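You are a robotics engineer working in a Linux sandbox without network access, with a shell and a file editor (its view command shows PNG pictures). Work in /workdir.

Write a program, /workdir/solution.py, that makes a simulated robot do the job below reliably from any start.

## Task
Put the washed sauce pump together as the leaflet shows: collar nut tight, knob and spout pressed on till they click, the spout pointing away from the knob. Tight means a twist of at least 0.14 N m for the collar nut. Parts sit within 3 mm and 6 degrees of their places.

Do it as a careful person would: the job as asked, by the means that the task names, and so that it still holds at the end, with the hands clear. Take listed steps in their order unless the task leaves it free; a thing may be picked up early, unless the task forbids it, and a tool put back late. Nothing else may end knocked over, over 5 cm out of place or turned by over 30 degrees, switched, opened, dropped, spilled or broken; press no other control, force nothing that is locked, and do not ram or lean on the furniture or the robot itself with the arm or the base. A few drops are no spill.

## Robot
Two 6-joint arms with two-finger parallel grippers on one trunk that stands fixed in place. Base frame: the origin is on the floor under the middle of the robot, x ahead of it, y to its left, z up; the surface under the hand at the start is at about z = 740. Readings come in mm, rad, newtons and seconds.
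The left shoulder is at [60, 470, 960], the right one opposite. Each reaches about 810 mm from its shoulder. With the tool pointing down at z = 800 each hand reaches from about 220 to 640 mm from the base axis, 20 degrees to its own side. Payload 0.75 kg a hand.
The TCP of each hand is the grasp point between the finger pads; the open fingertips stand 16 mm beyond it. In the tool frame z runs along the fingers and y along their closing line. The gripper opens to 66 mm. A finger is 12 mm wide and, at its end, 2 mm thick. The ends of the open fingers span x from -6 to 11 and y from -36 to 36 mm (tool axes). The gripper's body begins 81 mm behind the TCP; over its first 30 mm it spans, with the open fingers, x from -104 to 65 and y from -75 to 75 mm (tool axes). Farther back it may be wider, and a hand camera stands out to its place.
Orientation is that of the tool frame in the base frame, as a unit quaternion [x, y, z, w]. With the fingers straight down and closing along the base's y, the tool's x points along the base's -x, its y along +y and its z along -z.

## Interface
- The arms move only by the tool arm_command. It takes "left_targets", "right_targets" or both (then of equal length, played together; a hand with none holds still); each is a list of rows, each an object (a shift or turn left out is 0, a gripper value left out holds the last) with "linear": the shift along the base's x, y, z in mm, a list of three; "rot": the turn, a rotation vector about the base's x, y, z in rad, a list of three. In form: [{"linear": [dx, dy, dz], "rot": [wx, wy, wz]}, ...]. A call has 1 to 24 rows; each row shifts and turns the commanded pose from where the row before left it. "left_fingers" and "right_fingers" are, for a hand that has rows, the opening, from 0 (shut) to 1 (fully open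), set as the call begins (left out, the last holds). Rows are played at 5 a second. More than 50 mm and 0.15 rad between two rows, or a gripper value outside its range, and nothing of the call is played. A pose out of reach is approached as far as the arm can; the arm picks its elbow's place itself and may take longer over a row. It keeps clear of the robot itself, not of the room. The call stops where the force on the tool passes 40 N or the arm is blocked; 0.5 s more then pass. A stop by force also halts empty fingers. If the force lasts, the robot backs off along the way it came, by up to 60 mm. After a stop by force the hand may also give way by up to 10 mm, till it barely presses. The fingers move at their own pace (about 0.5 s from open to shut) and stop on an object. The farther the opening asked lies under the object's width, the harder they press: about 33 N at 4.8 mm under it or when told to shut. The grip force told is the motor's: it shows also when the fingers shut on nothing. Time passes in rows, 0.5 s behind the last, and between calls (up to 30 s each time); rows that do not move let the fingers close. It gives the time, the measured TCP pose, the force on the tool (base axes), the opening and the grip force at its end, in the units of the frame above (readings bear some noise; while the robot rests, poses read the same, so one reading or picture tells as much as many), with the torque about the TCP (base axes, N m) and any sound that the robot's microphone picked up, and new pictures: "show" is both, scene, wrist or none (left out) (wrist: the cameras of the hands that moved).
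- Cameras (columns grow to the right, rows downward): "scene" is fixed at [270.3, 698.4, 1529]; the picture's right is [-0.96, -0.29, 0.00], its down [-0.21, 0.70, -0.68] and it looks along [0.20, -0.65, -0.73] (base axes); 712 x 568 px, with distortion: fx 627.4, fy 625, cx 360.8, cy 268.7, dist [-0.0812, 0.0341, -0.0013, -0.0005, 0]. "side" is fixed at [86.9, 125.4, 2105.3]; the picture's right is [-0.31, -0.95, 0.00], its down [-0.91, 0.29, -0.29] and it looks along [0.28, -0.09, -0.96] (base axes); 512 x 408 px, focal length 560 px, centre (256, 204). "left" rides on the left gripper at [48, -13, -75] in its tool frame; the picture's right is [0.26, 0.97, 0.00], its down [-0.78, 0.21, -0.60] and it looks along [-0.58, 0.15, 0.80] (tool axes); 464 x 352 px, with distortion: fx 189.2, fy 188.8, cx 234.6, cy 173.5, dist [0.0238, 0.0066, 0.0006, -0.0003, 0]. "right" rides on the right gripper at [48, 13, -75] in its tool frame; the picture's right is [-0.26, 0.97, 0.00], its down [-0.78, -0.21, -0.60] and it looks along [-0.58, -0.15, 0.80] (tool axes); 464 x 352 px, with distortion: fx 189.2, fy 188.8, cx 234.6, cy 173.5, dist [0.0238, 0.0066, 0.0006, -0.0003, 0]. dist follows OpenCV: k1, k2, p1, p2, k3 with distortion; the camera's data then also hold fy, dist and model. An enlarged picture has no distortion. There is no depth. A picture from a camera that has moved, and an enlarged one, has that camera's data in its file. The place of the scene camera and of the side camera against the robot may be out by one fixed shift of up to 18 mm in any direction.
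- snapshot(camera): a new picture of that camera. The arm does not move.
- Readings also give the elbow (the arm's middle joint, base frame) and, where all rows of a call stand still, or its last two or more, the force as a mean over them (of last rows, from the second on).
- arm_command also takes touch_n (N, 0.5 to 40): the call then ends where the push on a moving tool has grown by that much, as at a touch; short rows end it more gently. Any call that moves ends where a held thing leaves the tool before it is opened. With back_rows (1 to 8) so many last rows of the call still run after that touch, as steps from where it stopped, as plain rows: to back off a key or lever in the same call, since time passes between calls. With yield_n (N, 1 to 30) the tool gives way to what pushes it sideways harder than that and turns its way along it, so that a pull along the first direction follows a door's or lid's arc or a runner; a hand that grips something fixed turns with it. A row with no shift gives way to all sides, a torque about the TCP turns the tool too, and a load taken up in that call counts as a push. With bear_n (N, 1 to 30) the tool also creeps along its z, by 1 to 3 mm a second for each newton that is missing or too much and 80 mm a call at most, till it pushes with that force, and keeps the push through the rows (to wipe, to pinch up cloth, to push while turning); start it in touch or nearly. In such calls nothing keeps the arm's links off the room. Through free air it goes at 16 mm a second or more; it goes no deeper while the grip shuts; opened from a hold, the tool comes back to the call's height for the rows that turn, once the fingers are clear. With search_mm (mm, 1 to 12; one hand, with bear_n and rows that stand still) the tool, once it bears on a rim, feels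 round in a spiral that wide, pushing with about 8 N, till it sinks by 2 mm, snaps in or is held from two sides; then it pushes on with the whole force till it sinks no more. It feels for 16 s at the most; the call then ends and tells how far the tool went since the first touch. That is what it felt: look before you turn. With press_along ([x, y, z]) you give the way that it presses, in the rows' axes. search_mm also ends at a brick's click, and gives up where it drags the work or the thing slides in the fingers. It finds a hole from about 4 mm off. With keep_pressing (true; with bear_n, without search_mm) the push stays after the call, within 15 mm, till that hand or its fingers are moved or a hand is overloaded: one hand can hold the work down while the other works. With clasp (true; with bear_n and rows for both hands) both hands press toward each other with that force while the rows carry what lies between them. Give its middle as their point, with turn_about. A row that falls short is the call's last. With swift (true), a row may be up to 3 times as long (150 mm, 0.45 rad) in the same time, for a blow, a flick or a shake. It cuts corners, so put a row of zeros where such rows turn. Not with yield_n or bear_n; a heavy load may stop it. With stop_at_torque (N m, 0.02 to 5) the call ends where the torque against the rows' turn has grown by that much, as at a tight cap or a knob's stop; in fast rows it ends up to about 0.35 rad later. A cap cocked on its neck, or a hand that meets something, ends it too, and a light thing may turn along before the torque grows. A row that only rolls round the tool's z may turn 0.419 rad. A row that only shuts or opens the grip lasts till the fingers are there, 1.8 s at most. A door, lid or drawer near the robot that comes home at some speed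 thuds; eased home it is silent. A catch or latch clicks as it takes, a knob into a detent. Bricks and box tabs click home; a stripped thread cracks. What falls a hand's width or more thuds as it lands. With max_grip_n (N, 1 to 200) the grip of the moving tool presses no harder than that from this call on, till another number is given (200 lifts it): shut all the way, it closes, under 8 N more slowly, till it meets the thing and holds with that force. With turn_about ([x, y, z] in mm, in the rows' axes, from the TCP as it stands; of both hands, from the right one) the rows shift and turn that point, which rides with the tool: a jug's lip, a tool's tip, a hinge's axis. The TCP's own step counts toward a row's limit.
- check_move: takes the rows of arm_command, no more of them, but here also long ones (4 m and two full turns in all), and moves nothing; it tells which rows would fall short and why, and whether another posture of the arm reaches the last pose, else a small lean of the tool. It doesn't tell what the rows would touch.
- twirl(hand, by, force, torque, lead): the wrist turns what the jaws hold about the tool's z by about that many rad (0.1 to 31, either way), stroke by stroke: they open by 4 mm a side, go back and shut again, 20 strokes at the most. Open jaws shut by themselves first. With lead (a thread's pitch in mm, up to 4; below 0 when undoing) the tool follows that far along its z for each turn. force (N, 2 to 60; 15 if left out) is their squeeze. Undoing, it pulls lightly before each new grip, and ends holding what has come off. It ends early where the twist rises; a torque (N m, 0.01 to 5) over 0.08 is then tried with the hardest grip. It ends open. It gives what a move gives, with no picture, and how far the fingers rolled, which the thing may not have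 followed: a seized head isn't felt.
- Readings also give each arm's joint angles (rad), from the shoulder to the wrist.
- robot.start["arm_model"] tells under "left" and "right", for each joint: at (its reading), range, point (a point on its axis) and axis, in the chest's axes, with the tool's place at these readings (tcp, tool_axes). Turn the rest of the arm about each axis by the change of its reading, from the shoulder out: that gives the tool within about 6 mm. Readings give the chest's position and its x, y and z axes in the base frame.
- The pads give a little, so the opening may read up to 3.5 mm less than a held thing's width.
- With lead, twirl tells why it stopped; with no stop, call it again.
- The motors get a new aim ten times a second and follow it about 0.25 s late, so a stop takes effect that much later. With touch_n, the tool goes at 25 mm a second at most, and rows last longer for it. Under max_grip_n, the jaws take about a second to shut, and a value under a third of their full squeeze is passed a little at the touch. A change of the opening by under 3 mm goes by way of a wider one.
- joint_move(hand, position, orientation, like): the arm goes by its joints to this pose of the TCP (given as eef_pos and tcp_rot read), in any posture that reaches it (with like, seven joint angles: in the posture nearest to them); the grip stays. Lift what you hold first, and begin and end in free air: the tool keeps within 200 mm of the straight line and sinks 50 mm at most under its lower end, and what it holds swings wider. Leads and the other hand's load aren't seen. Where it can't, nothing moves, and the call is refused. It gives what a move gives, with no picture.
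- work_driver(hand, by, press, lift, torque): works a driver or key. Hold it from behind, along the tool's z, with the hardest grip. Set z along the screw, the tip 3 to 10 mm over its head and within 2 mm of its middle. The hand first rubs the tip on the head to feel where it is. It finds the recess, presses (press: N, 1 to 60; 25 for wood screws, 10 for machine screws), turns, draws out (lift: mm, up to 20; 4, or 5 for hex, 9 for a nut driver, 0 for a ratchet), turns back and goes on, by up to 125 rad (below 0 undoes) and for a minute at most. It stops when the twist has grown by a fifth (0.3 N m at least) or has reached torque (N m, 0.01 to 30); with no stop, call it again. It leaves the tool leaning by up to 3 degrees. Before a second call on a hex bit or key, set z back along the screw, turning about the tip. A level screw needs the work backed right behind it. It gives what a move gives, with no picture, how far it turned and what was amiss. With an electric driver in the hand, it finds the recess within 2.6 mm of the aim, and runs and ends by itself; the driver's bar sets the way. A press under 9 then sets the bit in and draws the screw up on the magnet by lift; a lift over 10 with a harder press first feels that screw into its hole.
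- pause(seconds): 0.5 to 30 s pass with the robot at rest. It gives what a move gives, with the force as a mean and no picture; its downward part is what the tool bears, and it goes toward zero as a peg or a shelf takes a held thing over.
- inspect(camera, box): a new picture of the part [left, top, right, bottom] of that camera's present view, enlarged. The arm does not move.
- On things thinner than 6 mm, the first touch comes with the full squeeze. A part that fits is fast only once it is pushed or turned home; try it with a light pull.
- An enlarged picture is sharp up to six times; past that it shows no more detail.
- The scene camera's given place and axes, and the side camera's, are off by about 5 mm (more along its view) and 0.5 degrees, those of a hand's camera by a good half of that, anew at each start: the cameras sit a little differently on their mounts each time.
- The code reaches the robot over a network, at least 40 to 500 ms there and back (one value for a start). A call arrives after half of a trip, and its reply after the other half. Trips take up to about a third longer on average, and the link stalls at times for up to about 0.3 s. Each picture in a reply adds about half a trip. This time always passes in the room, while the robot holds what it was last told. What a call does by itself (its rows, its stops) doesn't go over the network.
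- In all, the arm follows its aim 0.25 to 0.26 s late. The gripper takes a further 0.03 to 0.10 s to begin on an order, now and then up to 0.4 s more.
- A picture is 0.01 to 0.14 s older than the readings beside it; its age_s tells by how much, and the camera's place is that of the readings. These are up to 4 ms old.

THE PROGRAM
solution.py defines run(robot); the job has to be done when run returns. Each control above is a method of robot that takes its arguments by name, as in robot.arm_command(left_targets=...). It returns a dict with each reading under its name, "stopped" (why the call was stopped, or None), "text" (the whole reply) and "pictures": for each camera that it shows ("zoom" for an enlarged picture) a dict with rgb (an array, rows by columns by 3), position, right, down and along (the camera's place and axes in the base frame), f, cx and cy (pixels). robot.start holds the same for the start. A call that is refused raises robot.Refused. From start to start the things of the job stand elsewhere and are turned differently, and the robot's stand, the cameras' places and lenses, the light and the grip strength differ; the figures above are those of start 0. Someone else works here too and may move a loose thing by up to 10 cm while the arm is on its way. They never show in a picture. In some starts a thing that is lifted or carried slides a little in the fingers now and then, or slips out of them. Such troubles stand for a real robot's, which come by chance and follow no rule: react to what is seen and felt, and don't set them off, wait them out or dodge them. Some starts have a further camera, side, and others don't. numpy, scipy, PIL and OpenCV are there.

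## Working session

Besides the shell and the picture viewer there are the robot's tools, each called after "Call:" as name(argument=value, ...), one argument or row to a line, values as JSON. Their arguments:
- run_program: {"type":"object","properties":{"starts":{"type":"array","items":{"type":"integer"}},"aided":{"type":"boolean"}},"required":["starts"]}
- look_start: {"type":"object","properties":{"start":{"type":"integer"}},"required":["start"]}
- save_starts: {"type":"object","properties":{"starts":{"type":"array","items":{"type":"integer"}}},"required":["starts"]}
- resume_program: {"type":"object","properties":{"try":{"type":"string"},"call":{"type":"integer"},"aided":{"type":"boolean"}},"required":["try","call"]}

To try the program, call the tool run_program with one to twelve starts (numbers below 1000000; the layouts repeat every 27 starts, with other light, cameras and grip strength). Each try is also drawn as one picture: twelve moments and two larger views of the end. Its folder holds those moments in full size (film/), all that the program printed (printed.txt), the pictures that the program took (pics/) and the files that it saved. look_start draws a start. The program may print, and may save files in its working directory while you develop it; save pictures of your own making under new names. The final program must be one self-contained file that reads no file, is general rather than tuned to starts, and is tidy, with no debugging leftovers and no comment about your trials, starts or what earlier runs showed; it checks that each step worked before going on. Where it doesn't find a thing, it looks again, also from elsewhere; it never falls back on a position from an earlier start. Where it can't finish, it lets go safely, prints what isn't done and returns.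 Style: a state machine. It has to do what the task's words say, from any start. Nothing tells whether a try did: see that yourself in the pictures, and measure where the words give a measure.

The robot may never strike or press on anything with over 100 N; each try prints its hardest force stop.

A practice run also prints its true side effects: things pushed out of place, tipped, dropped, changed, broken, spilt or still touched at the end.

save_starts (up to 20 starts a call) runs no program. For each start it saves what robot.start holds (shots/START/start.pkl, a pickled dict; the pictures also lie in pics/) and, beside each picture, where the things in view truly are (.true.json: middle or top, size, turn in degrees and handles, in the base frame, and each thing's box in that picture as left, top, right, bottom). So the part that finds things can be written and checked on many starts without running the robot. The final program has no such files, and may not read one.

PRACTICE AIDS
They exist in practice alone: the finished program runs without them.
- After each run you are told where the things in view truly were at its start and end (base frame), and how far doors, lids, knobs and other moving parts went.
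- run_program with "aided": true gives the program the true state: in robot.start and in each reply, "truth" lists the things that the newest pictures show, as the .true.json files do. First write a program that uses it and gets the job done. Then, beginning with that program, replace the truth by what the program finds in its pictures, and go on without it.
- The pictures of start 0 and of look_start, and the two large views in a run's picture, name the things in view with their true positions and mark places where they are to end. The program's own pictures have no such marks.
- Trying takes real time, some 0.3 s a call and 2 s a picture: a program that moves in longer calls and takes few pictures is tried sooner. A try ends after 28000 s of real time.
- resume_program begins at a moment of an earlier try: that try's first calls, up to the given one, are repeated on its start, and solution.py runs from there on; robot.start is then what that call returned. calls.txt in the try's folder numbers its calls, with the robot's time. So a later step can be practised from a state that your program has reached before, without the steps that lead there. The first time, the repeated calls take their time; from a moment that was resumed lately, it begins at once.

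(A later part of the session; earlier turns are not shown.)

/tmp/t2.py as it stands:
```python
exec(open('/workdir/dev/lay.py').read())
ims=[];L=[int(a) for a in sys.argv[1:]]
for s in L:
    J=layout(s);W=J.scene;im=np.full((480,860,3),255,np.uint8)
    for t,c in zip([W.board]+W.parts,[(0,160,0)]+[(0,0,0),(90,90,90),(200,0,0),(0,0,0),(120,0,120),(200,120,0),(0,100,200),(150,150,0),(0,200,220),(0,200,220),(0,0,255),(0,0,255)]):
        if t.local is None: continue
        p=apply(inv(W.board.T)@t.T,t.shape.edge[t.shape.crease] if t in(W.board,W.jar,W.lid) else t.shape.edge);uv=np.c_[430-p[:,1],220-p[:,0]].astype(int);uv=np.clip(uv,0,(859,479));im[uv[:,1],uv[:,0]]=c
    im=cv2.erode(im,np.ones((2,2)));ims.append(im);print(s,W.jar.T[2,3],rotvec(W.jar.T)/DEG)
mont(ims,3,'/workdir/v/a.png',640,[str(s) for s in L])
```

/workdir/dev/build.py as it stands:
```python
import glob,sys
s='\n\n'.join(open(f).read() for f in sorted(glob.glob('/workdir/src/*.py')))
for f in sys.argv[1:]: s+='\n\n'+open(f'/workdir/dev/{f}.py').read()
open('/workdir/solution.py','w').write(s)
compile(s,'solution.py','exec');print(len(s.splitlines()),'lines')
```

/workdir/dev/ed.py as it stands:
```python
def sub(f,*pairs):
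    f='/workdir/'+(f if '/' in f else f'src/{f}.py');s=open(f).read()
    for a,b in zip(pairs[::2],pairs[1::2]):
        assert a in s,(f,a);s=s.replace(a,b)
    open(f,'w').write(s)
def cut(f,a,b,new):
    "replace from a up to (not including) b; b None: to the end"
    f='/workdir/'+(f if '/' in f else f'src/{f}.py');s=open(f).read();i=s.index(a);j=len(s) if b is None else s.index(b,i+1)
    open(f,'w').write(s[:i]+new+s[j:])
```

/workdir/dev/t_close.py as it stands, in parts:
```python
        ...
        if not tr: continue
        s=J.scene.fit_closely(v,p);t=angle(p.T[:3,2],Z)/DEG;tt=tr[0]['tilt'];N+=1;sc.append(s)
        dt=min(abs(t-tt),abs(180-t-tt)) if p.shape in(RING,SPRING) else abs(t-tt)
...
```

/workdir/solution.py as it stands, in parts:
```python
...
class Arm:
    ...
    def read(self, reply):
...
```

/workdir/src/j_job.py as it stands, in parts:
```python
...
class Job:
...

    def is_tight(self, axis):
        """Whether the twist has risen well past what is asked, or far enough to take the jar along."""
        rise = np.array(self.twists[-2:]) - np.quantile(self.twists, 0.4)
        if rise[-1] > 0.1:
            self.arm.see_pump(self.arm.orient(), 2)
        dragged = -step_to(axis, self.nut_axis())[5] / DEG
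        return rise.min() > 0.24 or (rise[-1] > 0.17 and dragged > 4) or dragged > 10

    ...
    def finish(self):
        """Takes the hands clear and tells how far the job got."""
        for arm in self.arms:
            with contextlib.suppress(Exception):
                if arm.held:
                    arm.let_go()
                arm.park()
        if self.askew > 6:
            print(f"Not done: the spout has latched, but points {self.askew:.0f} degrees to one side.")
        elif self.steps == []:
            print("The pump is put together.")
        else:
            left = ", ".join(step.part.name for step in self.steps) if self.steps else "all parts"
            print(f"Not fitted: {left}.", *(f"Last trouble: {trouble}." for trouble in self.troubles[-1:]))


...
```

```bash
cat /tmp/bash_jobs.1000/82c90663732d/stdout
```

```text
022_start27 | 2 | 37s | knob 0.78 e1 t0/180
022_start28 | 2 | 42s
022_start30 | 2 | 36s | ring 0.75 e4 t90/0
022_start34 | 1 | 35s
022_start41 | 2 | 33s
022_start43 | 1 | 58s | spring 0.69 e12 t75/0
022_start45 | 2 | 32s | leaflet [ 255.7 -114.3] | spring 0.72 e3 t14/0
022_start46 | 1 | 20s
023_start31 | 5 | 37s
023_start33 | 5 | 51s
023_start35 | 9 | 42s
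023_start36 | 3 | 45s
023_start37 | 4 | 36s
023_start38 | 5 | 38s
023_start39 | 4 | 40s
023_start40 | 4 | 57s
026_start29 | 3 | 61s
026_start42 | 4 | 70s
026_start55 | 2 | 67s
026_start57 | 2 | 47s
026_start60 | 3 | 110s
026_start64 | 4 | 118s | leaflet [313.8  50.7]
026_start66 | 2 | 82s
026_start68 | 4 | 69s | knob 0.81 e1 t1/16
```

```bash
cd /workdir && for r in 64 60 66; do grep -m1 MAKE_ROOM runs/026_start$r/log.txt; done; sed 's/        s=J.scene.fit_closely/        p.T=p.T@p.alike[0];s=J.scene.fit_closely/' dev/t_close.py > v/t2.py; (python3 v/t2.py 0 1 'knob|nut' > v/o1.txt 2>&1 & python3 dev/t_review.py 0 1 '026_start64' > v/o2.txt 2>&1; wait; cat v/o1.txt v/o2.txt)
```

```text
 33 MAKE_ROOM pump body right t=64 real=168 cpu=57 mem=364
 26 MAKE_ROOM pump body right t=52 real=116 cpu=41 mem=280
 15 MAKE_ROOM pump body  t=5 real=39 cpu=22 mem=333
56 0.8133387411588716
026_start64 | 4 | 32s | leaflet [313.8  50.7]
```

```bash
cd /workdir && python3 dev/build.py && cp -r src v/src_027 && python3 -c "
import ast,sys,time
t=time.time();import solution;print('import %.1fs'%(time.time()-t))
src=open('solution.py').read();print(max(len(l) for l in src.split('\n')), 'open(' in src, 'truth' in src, 'self.results' in src)"; python3 -m pyflakes solution.py 2>&1 | head -5
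```

```text
2395 lines
import 0.5s
129 False False False
python3.13: No module named pyflakes
```

Call:
run_program(
  starts=[20,21,22,23,24,25,26],
)

```text
start 20: the program ran to its end; ended at 1403 s after 712 calls; force stops 0; side effects: none; picture: runs/027_start20/film.png
truly, at the start (base frame, mm): pump body middle [547.0, -276.0, 808.0], turned 29.0 degrees; jar lid middle [671.0, 212.0, 767.0], turned -1.0 degrees; valve ball middle [440.0, -92.0, 766.0], turned 90.0 degrees; valve ball middle [440.0, -145.0, 766.0], turned 90.0 degrees; pump spring middle [367.0, -44.0, 762.0], turned -35.0 degrees; pump plunger middle [345.0, 54.0, 787.0], turned 43.0 degrees; portion ring middle [438.0, -248.0, 758.0], turned -15.0 degrees; portion ring middle [620.0, -189.0, 758.0], turned 118.0 degrees; collar nut middle [388.0, 307.0, 762.0], turned 79.0 degrees; plunger knob middle [522.0, 202.0, 763.0], turned -25.0 degrees; pump spout middle [521.0, -144.0, 764.0], turned -132.0 degrees; draining board middle [525.0, 0.0, 757.0], turned -90.0 degrees; sauce jar middle [575.0, 0.0, 799.0], turned -90.0 degrees; red napkin middle [436.0, 456.0, 765.0], its own corners [[456.0, 443.0, 743.0], [363.0, 536.0, 743.0], [357.0, 493.0, 743.0], [432.0, 408.0, 743.0]], 24% lying open
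truly, at the end (base frame, mm): pump body middle [576.0, 1.0, 816.0], turned -91.0 degrees; jar lid middle [576.0, 0.0, 856.0], turned -91.0 degrees; valve ball middle [576.0, -30.0, 841.0], turned -167.0 degrees; valve ball middle [576.0, 25.0, 787.0], turned -18.0 degrees; pump spring middle [577.0, 24.0, 808.0], turned -78.0 degrees; pump plunger middle [576.0, 24.0, 878.0], turned 70.0 degrees; portion ring middle [576.0, 25.0, 884.0], turned 31.0 degrees; portion ring middle [576.0, 25.0, 896.0], turned 93.0 degrees; collar nut middle [576.0, 25.0, 864.0], turned -73.0 degrees; plunger knob middle [576.0, 24.0, 924.0], turned -63.0 degrees; pump spout middle [575.0, -62.0, 888.0], turned -90.0 degrees; red napkin middle [436.0, 456.0, 765.0], its own corners [[456.0, 443.0, 743.0], [363.0, 536.0, 743.0], [357.0, 493.0, 743.0], [432.0, 408.0, 743.0]], 24% lying open
The pump is put together.

start 21: the program ran to its end; ended at 1169 s after 611 calls; force stops 0; side effects: none; picture: runs/027_start21/film.png
truly, at the start (base frame, mm): pump body middle [256.0, -289.0, 756.0], turned 96.0 degrees; jar lid middle [599.0, 174.0, 768.0], turned -29.0 degrees; valve ball middle [390.0, -192.0, 766.0], turned 90.0 degrees; valve ball middle [390.0, -245.0, 766.0], turned 90.0 degrees; pump spring middle [312.0, 136.0, 751.0], turned 90.0 degrees; pump plunger middle [566.0, 18.0, 799.0], turned 169.0 degrees; portion ring middle [454.0, 35.0, 758.0], turned -10.0 degrees; portion ring middle [348.0, -370.0, 758.0], turned -144.0 degrees; collar nut middle [310.0, -3.0, 754.0], turned 110.0 degrees; plunger knob middle [336.0, 76.0, 763.0], turned 72.0 degrees; pump spout middle [617.0, -251.0, 756.0], turned 5.0 degrees; sauce jar middle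 [525.0, -100.0, 799.0], turned -90.0 degrees; draining board middle [475.0, -100.0, 757.0], turned -90.0 degrees; folded teal t-shirt middle [478.0, -664.0, 769.0], turned -89.0 degrees; red napkin middle [386.0, 356.0, 765.0], its own corners [[406.0, 343.0, 743.0], [313.0, 436.0, 743.0], [307.0, 393.0, 743.0], [382.0, 308.0, 743.0]], 24% lying open
truly, at the end (base frame, mm): pump body middle [525.0, -100.0, 816.0], turned -90.0 degrees; jar lid middle [525.0, -100.0, 856.0], turned -91.0 degrees; pump spring middle [525.0, -76.0, 808.0], turned -31.0 degrees; pump plunger middle [525.0, -75.0, 878.0], turned -164.0 degrees; portion ring middle [525.0, -76.0, 896.0], turned 57.0 degrees; portion ring middle [525.0, -76.0, 884.0], turned 34.0 degrees; collar nut middle [525.0, -76.0, 864.0], turned 149.0 degrees; plunger knob middle [525.0, -75.0, 924.0], turned 48.0 degrees; pump spout middle [525.0, -163.0, 888.0], turned -91.0 degrees; red napkin middle [386.0, 356.0, 765.0], its own corners [[406.0, 343.0, 743.0], [313.0, 436.0, 743.0], [307.0, 393.0, 743.0], [382.0, 308.0, 743.0]], 24% lying open
The pump is put together.

start 22: the program ran to its end; ended at 1364 s after 626 calls; force stops 0; side effects: none; picture: runs/027_start22/film.png
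truly, at the start (base frame, mm): pump body middle [504.0, -288.0, 808.0], turned -132.0 degrees; jar lid middle [672.0, 217.0, 767.0], turned -166.0 degrees; valve ball middle [440.0, -92.0, 766.0], turned 90.0 degrees; valve ball middle [440.0, -145.0, 766.0], turned 90.0 degrees; pump spring middle [361.0, 56.0, 762.0], turned -6.0 degrees; pump plunger middle [502.0, -106.0, 799.0], turned 124.0 degrees; portion ring middle [600.0, -124.0, 758.0], turned -41.0 degrees; portion ring middle [376.0, 125.0, 752.0], turned -122.0 degrees; collar nut middle [473.0, 325.0, 762.0], turned 103.0 degrees; plunger knob middle [494.0, 216.0, 763.0], turned 85.0 degrees; pump spout middle [380.0, -273.0, 756.0], turned 158.0 degrees; draining board middle [525.0, 0.0, 757.0], turned -90.0 degrees; sauce jar middle [575.0, 0.0, 799.0], turned -90.0 degrees; red napkin middle [436.0, 456.0, 765.0], its own corners [[456.0, 443.0, 743.0], [363.0, 536.0, 743.0], [357.0, 493.0, 743.0], [432.0, 408.0, 743.0]], 24% lying open
truly, at the end (base frame, mm): pump body middle [576.0, 3.0, 816.0], turned -91.0 degrees; jar lid middle [575.0, 1.0, 856.0], turned -91.0 degrees; valve ball middle [575.0, -29.0, 841.0], turned -177.0 degrees; valve ball middle [576.0, 26.0, 787.0], turned -78.0 degrees; pump spring middle [577.0, 26.0, 808.0], turned 35.0 degrees; pump plunger middle [576.0, 26.0, 878.0], turned 92.0 degrees; portion ring middle [576.0, 26.0, 884.0], turned -93.0 degrees; portion ring middle [576.0, 26.0, 896.0], turned 26.0 degrees; collar nut middle [576.0, 26.0, 864.0], turned -8.0 degrees; plunger knob middle [576.0, 26.0, 924.0], turned 165.0 degrees; pump spout middle [575.0, -61.0, 888.0], turned -90.0 degrees; red napkin middle [436.0, 456.0, 765.0], its own corners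 [[456.0, 443.0, 743.0], [363.0, 536.0, 743.0], [357.0, 493.0, 743.0], [432.0, 408.0, 743.0]], 24% lying open
The pump is put together.

start 23: the program ran to its end; ended at 1051 s after 598 calls; force stops 0; side effects: none; picture: runs/027_start23/film.png
truly, at the start (base frame, mm): pump body middle [595.0, -243.0, 808.0], turned 19.0 degrees; jar lid middle [562.0, 205.0, 768.0], turned -4.0 degrees; valve ball middle [390.0, -142.0, 766.0], turned 90.0 degrees; valve ball middle [390.0, -195.0, 766.0], turned 90.0 degrees; pump spring middle [338.0, 25.0, 774.0], turned 155.0 degrees; pump plunger middle [440.0, -158.0, 799.0], turned -170.0 degrees; portion ring middle [327.0, 169.0, 752.0], turned -177.0 degrees; portion ring middle [440.0, -208.0, 758.0], turned 79.0 degrees; collar nut middle [307.0, -133.0, 754.0], turned -68.0 degrees; plunger knob middle [443.0, 76.0, 763.0], turned 104.0 degrees; pump spout middle [381.0, -361.0, 757.0], turned 50.0 degrees; folded teal t-shirt middle [478.0, -614.0, 769.0], turned -89.0 degrees; sauce jar middle [525.0, -50.0, 799.0], turned -90.0 degrees; draining board middle [475.0, -50.0, 757.0], turned -90.0 degrees; folded teal t-shirt middle [495.0, -609.0, 749.0], turned -91.0 degrees
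truly, at the end (base frame, mm): pump body middle [525.0, -50.0, 816.0], turned -92.0 degrees; jar lid middle [524.0, -51.0, 856.0], turned -91.0 degrees; pump spring middle [525.0, -27.0, 808.0], turned 177.0 degrees; pump plunger middle [526.0, -26.0, 878.0], turned 86.0 degrees; portion ring middle [526.0, -26.0, 896.0], turned -43.0 degrees; portion ring middle [526.0, -26.0, 884.0], turned 116.0 degrees; collar nut middle [525.0, -26.0, 864.0], turned 165.0 degrees; plunger knob middle [526.0, -26.0, 924.0], turned 126.0 degrees; pump spout middle [524.0, -113.0, 888.0], turned -90.0 degrees; red napkin middle [386.0, 406.0, 765.0], its own corners [[406.0, 393.0, 743.0], [313.0, 486.0, 743.0], [307.0, 443.0, 743.0], [382.0, 358.0, 743.0]], 24% lying open
The pump is put together.

start 24: the program ran to its end; ended at 1173 s after 606 calls; force stops 0; side effects: none; picture: runs/027_start24/film.png
truly, at the start (base frame, mm): pump body middle [398.0, -150.0, 808.0], turned -82.0 degrees; jar lid middle [516.0, 18.0, 768.0], turned -2.0 degrees; valve ball middle [390.0, -242.0, 766.0], turned 90.0 degrees; valve ball middle [390.0, -295.0, 766.0], turned 90.0 degrees; pump spring middle [442.0, 108.0, 774.0], turned -104.0 degrees; pump plunger middle [632.0, -129.0, 787.0], turned -29.0 degrees; portion ring middle [610.0, -67.0, 758.0], turned -150.0 degrees; portion ring middle [398.0, -454.0, 758.0], turned 102.0 degrees; collar nut middle [312.0, 147.0, 754.0], turned 66.0 degrees; plunger knob middle [323.0, -68.0, 757.0], turned -84.0 degrees; pump spout middle [334.0, -207.0, 760.0], turned 139.0 degrees; sauce jar middle [525.0, -150.0, 799.0], turned -90.0 degrees; draining board middle [475.0, -150.0, 757.0], turned -90.0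 degrees; red napkin middle [386.0, 306.0, 765.0], its own corners [[406.0, 293.0, 743.0], [313.0, 386.0, 743.0], [307.0, 343.0, 743.0], [382.0, 258.0, 743.0]], 24% lying open
truly, at the end (base frame, mm): pump body middle [523.0, -239.0, 816.0], turned -88.0 degrees; jar lid middle [522.0, -241.0, 856.0], turned -89.0 degrees; valve ball middle [522.0, -216.0, 787.0], turned -9.0 degrees; valve ball middle [524.0, -271.0, 841.0], turned 25.0 degrees; pump spring middle [522.0, -216.0, 808.0], turned -51.0 degrees; pump plunger middle [522.0, -215.0, 878.0], turned -69.0 degrees; portion ring middle [522.0, -215.0, 896.0], turned 127.0 degrees; portion ring middle [522.0, -215.0, 884.0], turned 96.0 degrees; collar nut middle [522.0, -216.0, 864.0], turned 141.0 degrees; plunger knob middle [522.0, -215.0, 924.0], turned 84.0 degrees; pump spout middle [524.0, -302.0, 888.0], turned -89.0 degrees; red napkin middle [386.0, 306.0, 765.0], its own corners [[406.0, 293.0, 743.0], [313.0, 386.0, 743.0], [307.0, 343.0, 743.0], [382.0, 258.0, 743.0]], 24% lying open
The pump is put together.

start 25: the program ran to its end; ended at 1556 s after 674 calls; force stops 0; side effects: none; picture: runs/027_start25/film.png
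truly, at the start (base frame, mm): pump body middle [453.0, -197.0, 808.0], turned -114.0 degrees; jar lid middle [585.0, 260.0, 768.0], turned 134.0 degrees; valve ball middle [390.0, -92.0, 766.0], turned 90.0 degrees; valve ball middle [390.0, -145.0, 766.0], turned 90.0 degrees; pump spring middle [580.0, 104.0, 774.0], turned -70.0 degrees; pump plunger middle [363.0, 148.0, 799.0], turned 176.0 degrees; portion ring middle [315.0, 51.0, 750.0], turned 88.0 degrees; portion ring middle [310.0, -141.0, 746.0], turned -49.0 degrees; collar nut middle [305.0, 139.0, 754.0], turned 31.0 degrees; plunger knob middle [455.0, 217.0, 763.0], turned -160.0 degrees; pump spout middle [364.0, -23.0, 763.0], turned 3.0 degrees; sauce jar middle [525.0, 0.0, 799.0], turned -90.0 degrees; draining board middle [475.0, 0.0, 757.0], turned -90.0 degrees; red napkin middle [386.0, 456.0, 765.0], its own corners [[406.0, 443.0, 743.0], [313.0, 536.0, 743.0], [307.0, 493.0, 743.0], [381.0, 409.0, 743.0]], 24% lying open
truly, at the end (base frame, mm): pump body middle [526.0, 3.0, 816.0], turned -90.0 degrees; jar lid middle [525.0, 2.0, 856.0], turned -90.0 degrees; pump spring middle [525.0, 27.0, 808.0], turned -38.0 degrees; pump plunger middle [527.0, 27.0, 878.0], turned -66.0 degrees; portion ring middle [527.0, 27.0, 896.0], turned 112.0 degrees; portion ring middle [527.0, 27.0, 884.0], turned -79.0 degrees; collar nut middle [526.0, 27.0, 864.0], turned -163.0 degrees; plunger knob middle [527.0, 27.0, 924.0], turned -62.0 degrees; pump spout middle [526.0, -60.0, 888.0], turned -89.0 degrees; red napkin middle [386.0, 456.0, 765.0], its own corners [[406.0, 443.0, 743.0], [313.0, 536.0, 743.0], [307.0, 493.0, 743.0], [381.0, 409.0, 743.0]], 24% lying open; folded teal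 t-shirt middle [478.0, -564.0, 769.0], turned -89.0 degrees
The pump is put together.

start 26: the program ran to its end; ended at 1338 s after 737 calls; force stops 0; side effects: none; picture: runs/027_start26/film.png
truly, at the start (base frame, mm): pump body middle [622.0, -219.0, 808.0], turned -64.0 degrees; jar lid middle [674.0, 286.0, 767.0], turned 157.0 degrees; valve ball middle [440.0, -42.0, 766.0], turned 90.0 degrees; valve ball middle [440.0, -95.0, 766.0], turned 90.0 degrees; pump spring middle [399.0, 108.0, 774.0], turned 153.0 degrees; pump plunger middle [489.0, 235.0, 799.0], turned -170.0 degrees; portion ring middle [546.0, 369.0, 752.0], turned 162.0 degrees; portion ring middle [365.0, 258.0, 746.0], turned 126.0 degrees; collar nut middle [368.0, -30.0, 760.0], turned 23.0 degrees; plunger knob middle [500.0, 330.0, 763.0], turned -179.0 degrees; pump spout middle [401.0, -173.0, 762.0], turned 127.0 degrees; draining board middle [525.0, 50.0, 757.0], turned -90.0 degrees; sauce jar middle [575.0, 50.0, 799.0], turned -90.0 degrees
truly, at the end (base frame, mm): pump body middle [574.0, 5.0, 816.0], turned -87.0 degrees; jar lid middle [574.0, 4.0, 856.0], turned -87.0 degrees; pump spring middle [573.0, 28.0, 808.0], turned 61.0 degrees; pump plunger middle [573.0, 29.0, 878.0], turned -71.0 degrees; portion ring middle [573.0, 30.0, 896.0], turned 13.0 degrees; portion ring middle [573.0, 30.0, 884.0], turned 60.0 degrees; collar nut middle [573.0, 29.0, 864.0], turned 128.0 degrees; plunger knob middle [573.0, 29.0, 924.0], turned 132.0 degrees; pump spout middle [577.0, -58.0, 888.0], turned -88.0 degrees; red napkin middle [436.0, 506.0, 765.0], its own corners [[456.0, 493.0, 743.0], [363.0, 586.0, 743.0], [357.0, 543.0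, 743.0], [432.0, 458.0, 743.0]], 24% lying open
The pump is put together.
```

```bash
cd /workdir; cp solution.py v/solution_027.py; ls runs/027_start24; sed -n '1,3p;400,412p' runs/027_start24/calls.txt | cut -c1-220; ls runs/027_start24/pics | wc -l; for r in runs/027_*; do echo $r $(grep -ciE 'snap|click' $r/calls.txt) $(grep -ci 'thud' $r/calls.txt) $(grep -ci 'stopped' $r/calls.txt); done
```

```text
calls.txt
film
film.png
pics
printed.txt
solution.py
1 2.4 s joint_move
2 4.4 s joint_move
3 4.6 s inspect
400 761.1 s arm_command
401 762.2 s arm_command
402 763.3 s arm_command
403 764.4 s arm_command
404 765.5 s arm_command
405 766.7 s arm_command
406 767.8 s arm_command
407 769.1 s arm_command
408 770.2 s arm_command
409 771.3 s arm_command
410 772.4 s arm_command
411 772.6 s snapshot
412 775.7 s arm_command
500
runs/027_start20 57 0 0
runs/027_start21 53 0 0
runs/027_start22 49 0 0
runs/027_start23 49 0 0
runs/027_start24 51 0 0
runs/027_start25 54 0 0
runs/027_start26 61 0 0
```

View /workdir/runs/027_start24/film.png

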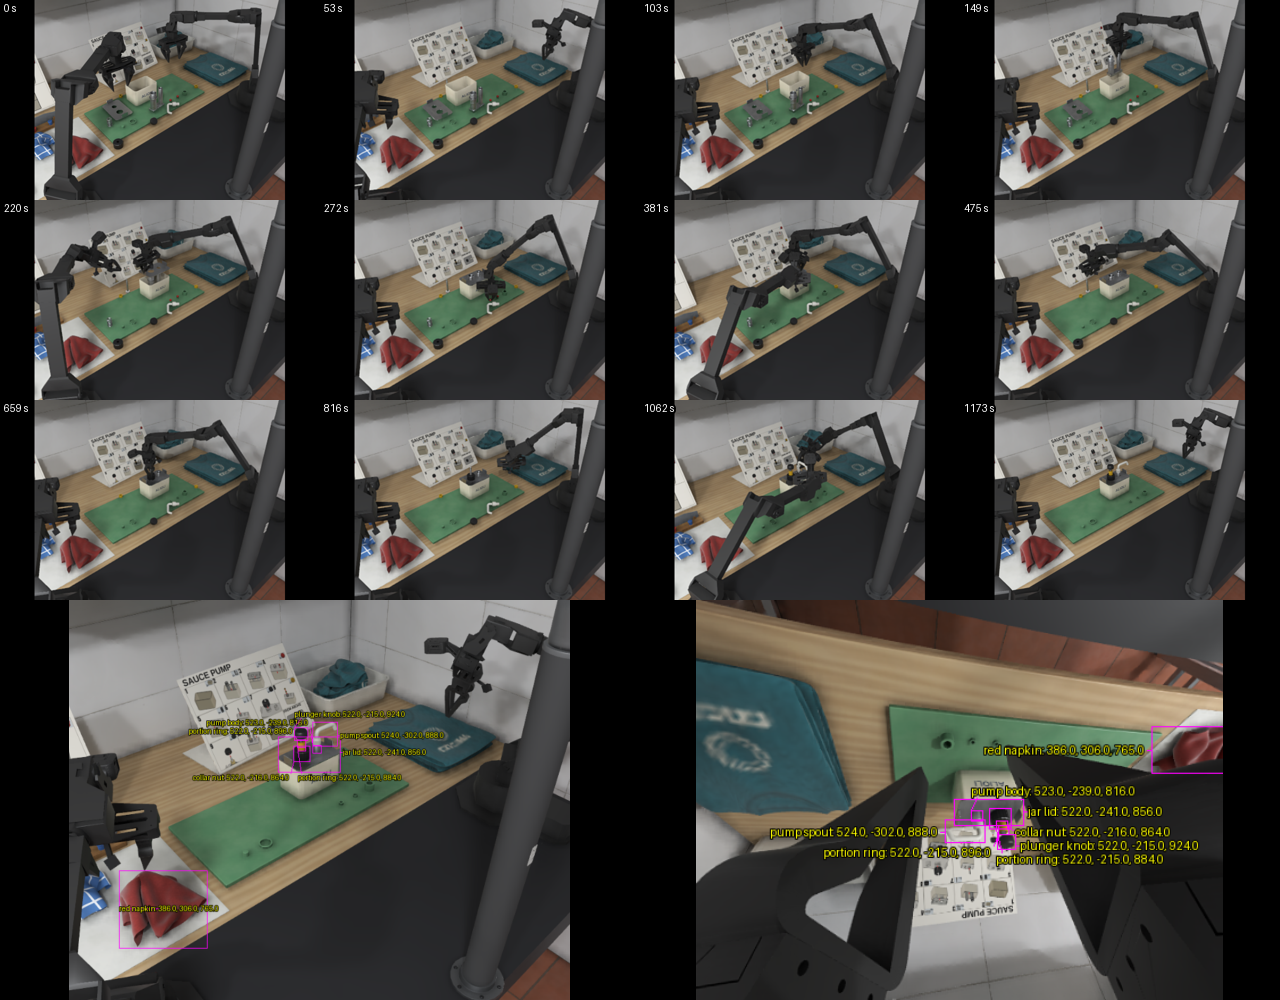

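```bash
cd /workdir && for d in runs/02[2356]_start*; do l=$(grep ' twist ' $d/log.txt | tail -3 | awk '{printf "%s:%.2f/%.0f  ",$3,$4-$5,-$6}'); [ -n "$l" ] && echo "$(basename $d) $l"; done; grep -h ' twist ' runs/026_start29/log.txt | tail -8
```

```text
022_start27 2.96:0.15/-1  2.98:0.24/-0  3.00:0.28/0  
022_start28 2.96:0.12/-0  2.98:0.25/-0  3.00:0.28/-0  
022_start30 3.03:0.19/2  3.05:0.44/2  3.07:0.31/2  
022_start34 3.04:0.23/-1  3.07:0.58/-1  3.09:0.25/-1  
022_start41 2.99:0.19/-1  3.00:0.23/-1  3.02:0.30/-0  
022_start45 3.05:0.15/1  3.07:0.32/2  3.09:0.40/2  
022_start46 3.01:0.22/1  3.03:0.54/1  3.05:0.37/1  
023_start31 2.97:0.18/0  2.99:0.71/1  3.00:0.60/2  
023_start33 3.03:0.19/0  3.05:0.24/1  3.07:0.34/1  
023_start35 2.94:0.20/-1  2.96:0.24/1  2.98:0.37/1  
023_start36 3.01:0.31/0  3.05:0.61/0  3.07:0.40/1  
023_start37 3.02:0.18/0  3.04:0.49/0  3.07:0.38/0  
023_start38 3.02:0.20/1  3.04:0.49/1  3.07:0.34/1  
023_start39 3.03:0.17/1  3.05:0.29/1  3.07:0.51/0  
023_start40 2.96:0.21/1  2.98:0.28/0  3.00:0.43/2  
025_start44 2.94:0.09/-0  2.96:0.26/-0  2.98:0.24/-0  
025_start59 3.02:0.19/-1  3.04:0.38/-0  3.07:0.35/0  
025_start70 2.96:0.09/-0  2.98:0.24/-0  3.00:0.50/0  
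026_start29 2.96:0.16/2  2.98:0.25/1  3.01:0.25/1  
026_start42 2.98:0.20/1  3.00:0.28/1  3.02:0.31/1  
026_start55 2.98:0.22/1  3.00:0.32/1  3.02:0.40/-0  
026_start57 3.05:0.21/3  3.07:0.51/3  3.09:0.38/3  
026_start60 2.96:0.20/1  2.98:0.26/1  3.00:0.56/1  
026_start68 2.97:0.19/0  2.99:0.27/1  3.00:0.26/1  
429    twist 2.94 0.23 0.11 -1.61 89.95
431    twist 2.96 0.27 0.11 -1.52 90.30
433    twist 2.98 0.36 0.11 -1.07 90.48
435    twist 3.01 0.36 0.11 -1.32 90.66
```

```bash
cd /workdir && python3 - <<'E'
import sys;sys.path.insert(0,'/workdir/dev')
from ed import *
sub('j_job','''    def is_tight(self, axis):
        """Whether the twist has risen well past what is asked, or far enough to take the jar along."""
        rise = np.array(self.twists[-2:]) - np.quantile(self.twists, 0.4)
''','''    def last_twists(self):
        """The last two twists on the nut, less the arm's own friction."""
        return np.array(self.twists[-2:]) - np.quantile(self.twists, 0.4)

    def is_tight(self, axis):
        """Whether the twist has risen well past what is asked, or far enough to take the jar along."""
        rise = self.last_twists()
''','''            print("The pump is put together.")
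''','''            print(f"The pump is put together: the collar nut took {self.last_twists().min():.2f} N m, knob and spout clicked.")
''')
E
echo '{"troubles":5,"noside":0.5,"drops":0}' > dev/cfg.json; python3 dev/build.py h
```

```text
2583 lines
```

Call:
run_program(
  starts=[47,48,49,51,52,53,64,95],
  aided=true,
)

```text
start 47: the program ran to its end; ended at 1340 s after 732 calls; force stops 0; side effects: none; picture: runs/028_start47/film.png
truly, at the start (base frame, mm): pump body middle [547.0, -275.0, 808.0], turned 29.0 degrees; jar lid middle [671.0, 212.0, 767.0], turned -1.0 degrees; valve ball middle [440.0, -92.0, 766.0], turned 90.0 degrees; valve ball middle [440.0, -145.0, 766.0], turned 90.0 degrees; pump spring middle [367.0, -44.0, 762.0], turned -35.0 degrees; pump plunger middle [345.0, 54.0, 787.0], turned 43.0 degrees; portion ring middle [438.0, -248.0, 758.0], turned -15.0 degrees; portion ring middle [620.0, -189.0, 758.0], turned 118.0 degrees; collar nut middle [388.0, 308.0, 762.0], turned 79.0 degrees; plunger knob middle [522.0, 202.0, 763.0], turned -25.0 degrees; pump spout middle [521.0, -144.0, 764.0], turned -132.0 degrees; sauce jar middle [575.0, 0.0, 799.0], turned -90.0 degrees; draining board middle [525.0, 0.0, 757.0], turned -90.0 degrees
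truly, at the end (base frame, mm): pump body middle [576.0, 2.0, 816.0], turned -91.0 degrees; jar lid middle [576.0, 0.0, 856.0], turned -91.0 degrees; pump spring middle [577.0, 25.0, 808.0], turned -70.0 degrees; pump plunger middle [576.0, 25.0, 878.0], turned 66.0 degrees; portion ring middle [577.0, 25.0, 884.0], turned -96.0 degrees; portion ring middle [577.0, 25.0, 896.0], turned 98.0 degrees; collar nut middle [576.0, 25.0, 864.0], turned -90.0 degrees; plunger knob middle [576.0, 25.0, 924.0], turned 51.0 degrees; pump spout middle [574.0, -61.0, 888.0], turned -92.0 degrees; red napkin middle [436.0, 456.0, 765.0], its own corners [[456.0, 443.0, 743.0], [363.0, 536.0, 743.0], [357.0, 494.0, 743.0], [431.0, 409.0, 743.0]], 24% lying open
The pump is put together: the collar nut took 0.28 N m, knob and spout clicked.

start 48: the program ran to its end; ended at 1418 s after 681 calls; force stops 0; side effects: none; picture: runs/028_start48/film.png
truly, at the start (base frame, mm): pump body middle [256.0, -289.0, 756.0], turned 96.0 degrees; jar lid middle [599.0, 174.0, 768.0], turned -29.0 degrees; valve ball middle [390.0, -192.0, 766.0], turned 90.0 degrees; valve ball middle [390.0, -245.0, 766.0], turned 90.0 degrees; pump spring middle [312.0, 137.0, 751.0], turned 90.0 degrees; pump plunger middle [566.0, 18.0, 799.0], turned 169.0 degrees; portion ring middle [454.0, 35.0, 758.0], turned -10.0 degrees; portion ring middle [348.0, -370.0, 758.0], turned -144.0 degrees; collar nut middle [310.0, -3.0, 754.0], turned 110.0 degrees; plunger knob middle [336.0, 76.0, 763.0], turned 72.0 degrees; pump spout middle [617.0, -251.0, 756.0], turned 5.0 degrees; sauce jar middle [525.0, -100.0, 799.0], turned -90.0 degrees; draining board middle [475.0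, -100.0, 757.0], turned -90.0 degrees; red napkin middle [386.0, 356.0, 765.0], its own corners [[406.0, 343.0, 743.0], [313.0, 436.0, 743.0], [307.0, 393.0, 743.0], [381.0, 309.0, 743.0]], 24% lying open
truly, at the end (base frame, mm): pump body middle [527.0, -98.0, 816.0], turned -91.0 degrees; jar lid middle [526.0, -99.0, 856.0], turned -91.0 degrees; pump spring middle [526.0, -74.0, 808.0], turned -36.0 degrees; pump plunger middle [527.0, -73.0, 878.0], turned -133.0 degrees; portion ring middle [527.0, -73.0, 884.0], turned -28.0 degrees; portion ring middle [527.0, -73.0, 896.0], turned -82.0 degrees; collar nut middle [527.0, -74.0, 864.0], turned 19.0 degrees; plunger knob middle [527.0, -73.0, 924.0], turned 37.0 degrees; pump spout middle [526.0, -161.0, 888.0], turned -91.0 degrees; red napkin middle [386.0, 356.0, 765.0], its own corners [[406.0, 343.0, 743.0], [313.0, 436.0, 743.0], [307.0, 393.0, 743.0], [381.0, 309.0, 743.0]], 24% lying open
The pump is put together: the collar nut took 0.60 N m, knob and spout clicked.

start 49: the program ran to its end; ended at 1117 s after 571 calls; force stops 0; side effects: none; picture: runs/028_start49/film.png
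truly, at the start (base frame, mm): pump body middle [504.0, -288.0, 808.0], turned -132.0 degrees; jar lid middle [672.0, 217.0, 767.0], turned -166.0 degrees; valve ball middle [440.0, -92.0, 766.0], turned 90.0 degrees; valve ball middle [440.0, -145.0, 766.0], turned 90.0 degrees; pump spring middle [361.0, 56.0, 762.0], turned -6.0 degrees; pump plunger middle [502.0, -106.0, 799.0], turned 124.0 degrees; portion ring middle [600.0, -124.0, 758.0], turned -41.0 degrees; portion ring middle [376.0, 125.0, 752.0], turned -122.0 degrees; collar nut middle [473.0, 325.0, 762.0], turned 103.0 degrees; plunger knob middle [494.0, 216.0, 763.0], turned 85.0 degrees; pump spout middle [380.0, -273.0, 756.0], turned 158.0 degrees; sauce jar middle [575.0, 0.0, 799.0], turned -90.0 degrees; draining board middle [525.0, 0.0, 757.0], turned -90.0 degrees; red napkin middle [436.0, 456.0, 765.0], its own corners [[456.0, 443.0, 743.0], [363.0, 536.0, 743.0], [357.0, 493.0, 743.0], [432.0, 408.0, 743.0]], 24% lying open
truly, at the end (base frame, mm): pump body middle [575.0, 2.0, 816.0], turned -91.0 degrees; jar lid middle [575.0, 2.0, 856.0], turned -90.0 degrees; valve ball middle [576.0, 26.0, 787.0], turned 5.0 degrees; valve ball middle [575.0, -29.0, 841.0], turned 147.0 degrees; pump spring middle [576.0, 27.0, 808.0], turned 101.0 degrees; pump plunger middle [575.0, 26.0, 878.0], turned 143.0 degrees; portion ring middle [576.0, 26.0, 884.0], turned -50.0 degrees; portion ring middle [576.0, 26.0, 896.0], turned 10.0 degrees; collar nut middle [576.0, 26.0, 864.0], turned -26.0 degrees; plunger knob middle [575.0, 26.0, 924.0], turned 117.0 degrees; pump spout middle [574.0, -61.0, 888.0], turned -91.0 degrees; red napkin middle [436.0, 456.0, 765.0], its own corners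 [[456.0, 443.0, 743.0], [363.0, 536.0, 743.0], [357.0, 493.0, 743.0], [432.0, 408.0, 743.0]], 24% lying open
The pump is put together: the collar nut took 0.39 N m, knob and spout clicked.

start 51: the program ran to its end; ended at 1127 s after 372 calls; force stops 0; side effects: none; picture: runs/028_start51/film.png
truly, at the start (base frame, mm): pump body middle [398.0, -150.0, 808.0], turned -82.0 degrees; jar lid middle [516.0, 18.0, 768.0], turned -2.0 degrees; valve ball middle [390.0, -242.0, 766.0], turned 90.0 degrees; valve ball middle [390.0, -295.0, 766.0], turned 90.0 degrees; pump spring middle [442.0, 108.0, 774.0], turned -104.0 degrees; pump plunger middle [632.0, -129.0, 787.0], turned -29.0 degrees; portion ring middle [610.0, -67.0, 758.0], turned -150.0 degrees; portion ring middle [398.0, -454.0, 758.0], turned 102.0 degrees; collar nut middle [312.0, 147.0, 754.0], turned 66.0 degrees; plunger knob middle [323.0, -68.0, 757.0], turned -84.0 degrees; pump spout middle [334.0, -207.0, 760.0], turned 139.0 degrees; red napkin middle [386.0, 306.0, 765.0], its own corners [[406.0, 293.0, 743.0], [313.0, 386.0, 743.0], [307.0, 343.0, 743.0], [382.0, 258.0, 743.0]], 24% lying open; sauce jar middle [525.0, -150.0, 799.0], turned -90.0 degrees; draining board middle [475.0, -150.0, 757.0], turned -90.0 degrees; blue marker peg middle [644.0, 325.0, 760.0], turned -90.0 degrees; blue glass cloth middle [541.0, 433.0, 765.0], its own corners [[471.0, 434.0, 745.0], [511.0, 371.0, 743.0], [594.0, 382.0, 743.0], [527.0, 454.0, 743.0]], 23% lying open
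truly, at the end (base frame, mm): pump body middle [522.0, -236.0, 816.0], turned -88.0 degrees; jar lid middle [523.0, -234.0, 881.0], turned -85.0 degrees; valve ball middle [390.0, -242.0, 766.0], turned 90.0 degrees; valve ball middle [390.0, -295.0, 766.0], turned 90.0 degrees; pump spring middle [442.0, 108.0, 774.0], turned -104.0 degrees; pump plunger middle [632.0, -129.0, 787.0], turned -29.0 degrees; portion ring middle [610.0, -67.0, 758.0], turned -150.0 degrees; portion ring middle [398.0, -454.0, 758.0], turned 102.0 degrees; collar nut middle [312.0, 147.0, 754.0], turned 66.0 degrees; pump spout middle [334.0, -207.0, 760.0], turned 139.0 degrees; sauce jar middle [523.0, -238.0, 799.0], turned -88.0 degrees; draining board middle [475.0, -150.0, 757.0], turned -90.0 degrees; leaflet middle [865.0, -276.0, 873.0], turned -83.0 degrees; red napkin middle [386.0, 306.0, 765.0], its own corners [[406.0, 293.0, 743.0], [313.0, 386.0, 743.0], [307.0, 343.0, 743.0], [382.0, 258.0, 743.0]], 24% lying open; folded teal t-shirt middle [495.0, -709.0, 749.0], turned -91.0 degrees; folded teal t-shirt middle [478.0, -714.0, 769.0], turned -89.0 degrees
TROUBLES lid

start 52: the program ran to its end; ended at 1410 s after 630 calls; force stops 0; side effects: none; picture: runs/028_start52/film.png
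truly, at the start (base frame, mm): pump body middle [453.0, -197.0, 808.0], turned -114.0 degrees; jar lid middle [585.0, 260.0, 768.0], turned 134.0 degrees; valve ball middle [390.0, -92.0, 766.0], turned 90.0 degrees; valve ball middle [390.0, -145.0, 766.0], turned 90.0 degrees; pump spring middle [580.0, 104.0, 774.0], turned -70.0 degrees; pump plunger middle [363.0, 148.0, 799.0], turned 176.0 degrees; portion ring middle [315.0, 51.0, 750.0], turned 88.0 degrees; portion ring middle [310.0, -141.0, 746.0], turned -49.0 degrees; collar nut middle [305.0, 139.0, 754.0], turned 31.0 degrees; plunger knob middle [455.0, 217.0, 763.0], turned -161.0 degrees; pump spout middle [364.0, -23.0, 763.0], turned 3.0 degrees; sauce jar middle [525.0, 0.0, 799.0], turned -90.0 degrees; draining board middle [475.0, 0.0, 757.0], turned -90.0 degrees; red napkin middle [386.0, 456.0, 765.0], its own corners [[406.0, 443.0, 743.0], [313.0, 536.0, 743.0], [307.0, 493.0, 743.0], [382.0, 408.0, 743.0]], 24% lying open
truly, at the end (base frame, mm): pump body middle [526.0, 1.0, 816.0], turned -90.0 degrees; jar lid middle [525.0, 0.0, 856.0], turned -90.0 degrees; pump spring middle [525.0, 25.0, 808.0], turned -29.0 degrees; pump plunger middle [526.0, 25.0, 878.0], turned 59.0 degrees; portion ring middle [526.0, 25.0, 896.0], turned 47.0 degrees; portion ring middle [525.0, 25.0, 884.0], turned -42.0 degrees; collar nut middle [526.0, 25.0, 864.0], turned 165.0 degrees; plunger knob middle [526.0, 25.0, 924.0], turned -127.0 degrees; pump spout middle [527.0, -62.0, 888.0], turned -89.0 degrees; red napkin middle [386.0, 456.0, 765.0], its own corners [[406.0, 443.0, 743.0], [313.0, 536.0, 743.0], [307.0, 493.0, 743.0], [382.0, 408.0, 743.0]], 24% lying open; folded teal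 t-shirt middle [478.0, -564.0, 769.0], turned -89.0 degrees
The pump is put together: the collar nut took 0.27 N m, knob and spout clicked.

start 53: the program ran to its end; ended at 1723 s after 600 calls; force stops 0; side effects: none; picture: runs/028_start53/film.png
truly, at the start (base frame, mm): pump body middle [622.0, -219.0, 808.0], turned -64.0 degrees; jar lid middle [674.0, 286.0, 767.0], turned 157.0 degrees; valve ball middle [440.0, -42.0, 766.0], turned 90.0 degrees; valve ball middle [440.0, -95.0, 766.0], turned 90.0 degrees; pump spring middle [399.0, 108.0, 774.0], turned 153.0 degrees; pump plunger middle [489.0, 235.0, 799.0], turned -170.0 degrees; portion ring middle [546.0, 369.0, 752.0], turned 162.0 degrees; portion ring middle [365.0, 258.0, 746.0], turned 126.0 degrees; collar nut middle [368.0, -30.0, 760.0], turned 23.0 degrees; plunger knob middle [500.0, 330.0, 763.0], turned -179.0 degrees; pump spout middle [401.0, -173.0, 762.0], turned 127.0 degrees; draining board middle [525.0, 50.0, 757.0], turned -90.0 degrees; sauce jar middle [575.0, 50.0, 799.0], turned -90.0 degrees
truly, at the end (base frame, mm): pump body middle [567.0, 22.0, 816.0], turned -90.0 degrees; jar lid middle [563.0, 213.0, 768.0], turned 4.0 degrees; valve ball middle [440.0, -42.0, 766.0], turned 90.0 degrees; valve ball middle [440.0, -95.0, 766.0], turned 90.0 degrees; pump spring middle [399.0, 108.0, 774.0], turned 153.0 degrees; pump plunger middle [421.0, 240.0, 761.0], turned -78.0 degrees; portion ring middle [546.0, 369.0, 752.0], turned 161.0 degrees; portion ring middle [365.0, 258.0, 746.0], turned 126.0 degrees; collar nut middle [368.0, -30.0, 760.0], turned 23.0 degrees; plunger knob middle [500.0, 330.0, 763.0], turned -179.0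 degrees; pump spout middle [401.0, -173.0, 762.0], turned 127.0 degrees; sauce jar middle [566.0, 21.0, 799.0], turned -90.0 degrees; draining board middle [525.0, 50.0, 757.0], turned -90.0 degrees; leaflet middle [879.0, -24.0, 873.0], turned -88.0 degrees; red napkin middle [436.0, 506.0, 765.0], its own corners [[456.0, 493.0, 743.0], [363.0, 586.0, 743.0], [357.0, 543.0, 743.0], [432.0, 458.0, 743.0]], 24% lying open; blue marker peg middle [694.0, 525.0, 760.0], turned -90.0 degrees
TROUBLES lid

start 64: the program ran to its end; ended at 1498 s after 678 calls; force stops 0; side effects: none; picture: runs/028_start64/film.png
truly, at the start (base frame, mm): pump body middle [630.0, -170.0, 806.0], turned 49.0 degrees; jar lid middle [633.0, 259.0, 766.0], turned 172.0 degrees; valve ball middle [390.0, -42.0, 766.0], turned 90.0 degrees; valve ball middle [390.0, -95.0, 766.0], turned 90.0 degrees; pump spring middle [336.0, 199.0, 774.0], turned -158.0 degrees; pump plunger middle [440.0, 264.0, 799.0], turned 9.0 degrees; portion ring middle [453.0, 344.0, 758.0], turned 110.0 degrees; portion ring middle [517.0, -83.0, 758.0], turned -84.0 degrees; collar nut middle [628.0, 104.0, 762.0], turned -147.0 degrees; plunger knob middle [337.0, 340.0, 763.0], turned -180.0 degrees; pump spout middle [405.0, 36.0, 764.0], turned 132.0 degrees; sauce jar middle [525.0, 50.0, 799.0], turned -90.0 degrees; draining board middle [475.0, 50.0, 757.0], turned -90.0 degrees; red napkin middle [386.0, 506.0, 765.0], its own corners [[406.0, 493.0, 743.0], [313.0, 586.0, 743.0], [307.0, 543.0, 743.0], [381.0, 459.0, 743.0]], 24% lying open; blue marker peg middle [643.0, 525.0, 760.0], turned -90.0 degrees
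truly, at the end (base frame, mm): pump body middle [525.0, 20.0, 816.0], turned -88.0 degrees; jar lid middle [524.0, 19.0, 856.0], turned -88.0 degrees; valve ball middle [526.0, -11.0, 841.0], turned -133.0 degrees; pump spring middle [524.0, 44.0, 808.0], turned -14.0 degrees; pump plunger middle [525.0, 43.0, 878.0], turned -111.0 degrees; portion ring middle [525.0, 43.0, 896.0], turned 13.0 degrees; portion ring middle [525.0, 44.0, 884.0], turned -135.0 degrees; collar nut middle [524.0, 44.0, 864.0], turned 180.0 degrees; plunger knob middle [525.0, 43.0, 924.0], turned 46.0 degrees; pump spout middle [527.0, -43.0, 888.0], turned -88.0 degrees; red napkin middle [386.0, 506.0, 765.0], its own corners [[406.0, 493.0, 743.0], [313.0, 586.0, 743.0], [307.0, 543.0, 743.0], [381.0, 459.0, 743.0]], 24% lying open; folded teal t-shirt middle [478.0, -514.0, 769.0], turned -89.0 degrees; folded teal t-shirt middle [495.0, -509.0, 749.0], turned -91.0 degrees
The pump is put together: the collar nut took 0.28 N m, knob and spout clicked.

start 95: the program ran to its end; ended at 1491 s after 673 calls; force stops 0; side effects: none; picture: runs/028_start95/film.png
truly, at the start (base frame, mm): pump body middle [381.0, 105.0, 808.0], turned 81.0 degrees; jar lid middle [561.0, 275.0, 768.0], turned 57.0 degrees; valve ball middle [390.0, -42.0, 766.0], turned 90.0 degrees; valve ball middle [390.0, -95.0, 766.0], turned 90.0 degrees; pump spring middle [308.0, -46.0, 751.0], turned 90.0 degrees; pump plunger middle [613.0, 135.0, 799.0], turned -115.0 degrees; portion ring middle [610.0, 60.0, 758.0], turned 122.0 degrees; portion ring middle [303.0, 124.0, 746.0], turned 164.0 degrees; collar nut middle [308.0, 223.0, 754.0], turned 60.0 degrees; plunger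 knob middle [355.0, 375.0, 754.0], turned 149.0 degrees; pump spout middle [449.0, -253.0, 762.0], turned 58.0 degrees; sauce jar middle [525.0, 50.0, 799.0], turned -90.0 degrees; draining board middle [475.0, 50.0, 757.0], turned -90.0 degrees; folded teal t-shirt middle [478.0, -514.0, 769.0], turned -89.0 degrees; folded teal t-shirt middle [495.0, -509.0, 749.0], turned -91.0 degrees; red napkin middle [386.0, 506.0, 765.0], its own corners [[406.0, 493.0, 743.0], [313.0, 586.0, 743.0], [307.0, 543.0, 743.0], [382.0, 458.0, 743.0]], 24% lying open
truly, at the end (base frame, mm): pump body middle [520.0, -24.0, 816.0], turned -86.0 degrees; jar lid middle [520.0, -25.0, 856.0], turned -88.0 degrees; pump spring middle [518.0, 0.0, 808.0], turned 47.0 degrees; pump plunger middle [518.0, 0.0, 878.0], turned -127.0 degrees; portion ring middle [518.0, 0.0, 884.0], turned 164.0 degrees; portion ring middle [518.0, 0.0, 896.0], turned -152.0 degrees; collar nut middle [518.0, 0.0, 864.0], turned 169.0 degrees; plunger knob middle [518.0, 0.0, 924.0], turned 12.0 degrees; pump spout middle [524.0, -87.0, 888.0], turned -87.0 degrees; red napkin middle [386.0, 506.0, 765.0], its own corners [[406.0, 493.0, 743.0], [313.0, 586.0, 743.0], [307.0, 543.0, 743.0], [382.0, 458.0, 743.0]], 24% lying open; folded teal t-shirt middle [478.0, -514.0, 769.0], turned -89.0 degrees; folded teal t-shirt middle [495.0, -509.0, 749.0], turned -91.0 degrees
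The pump is put together: the collar nut took 0.25 N m, knob and spout clicked.
```

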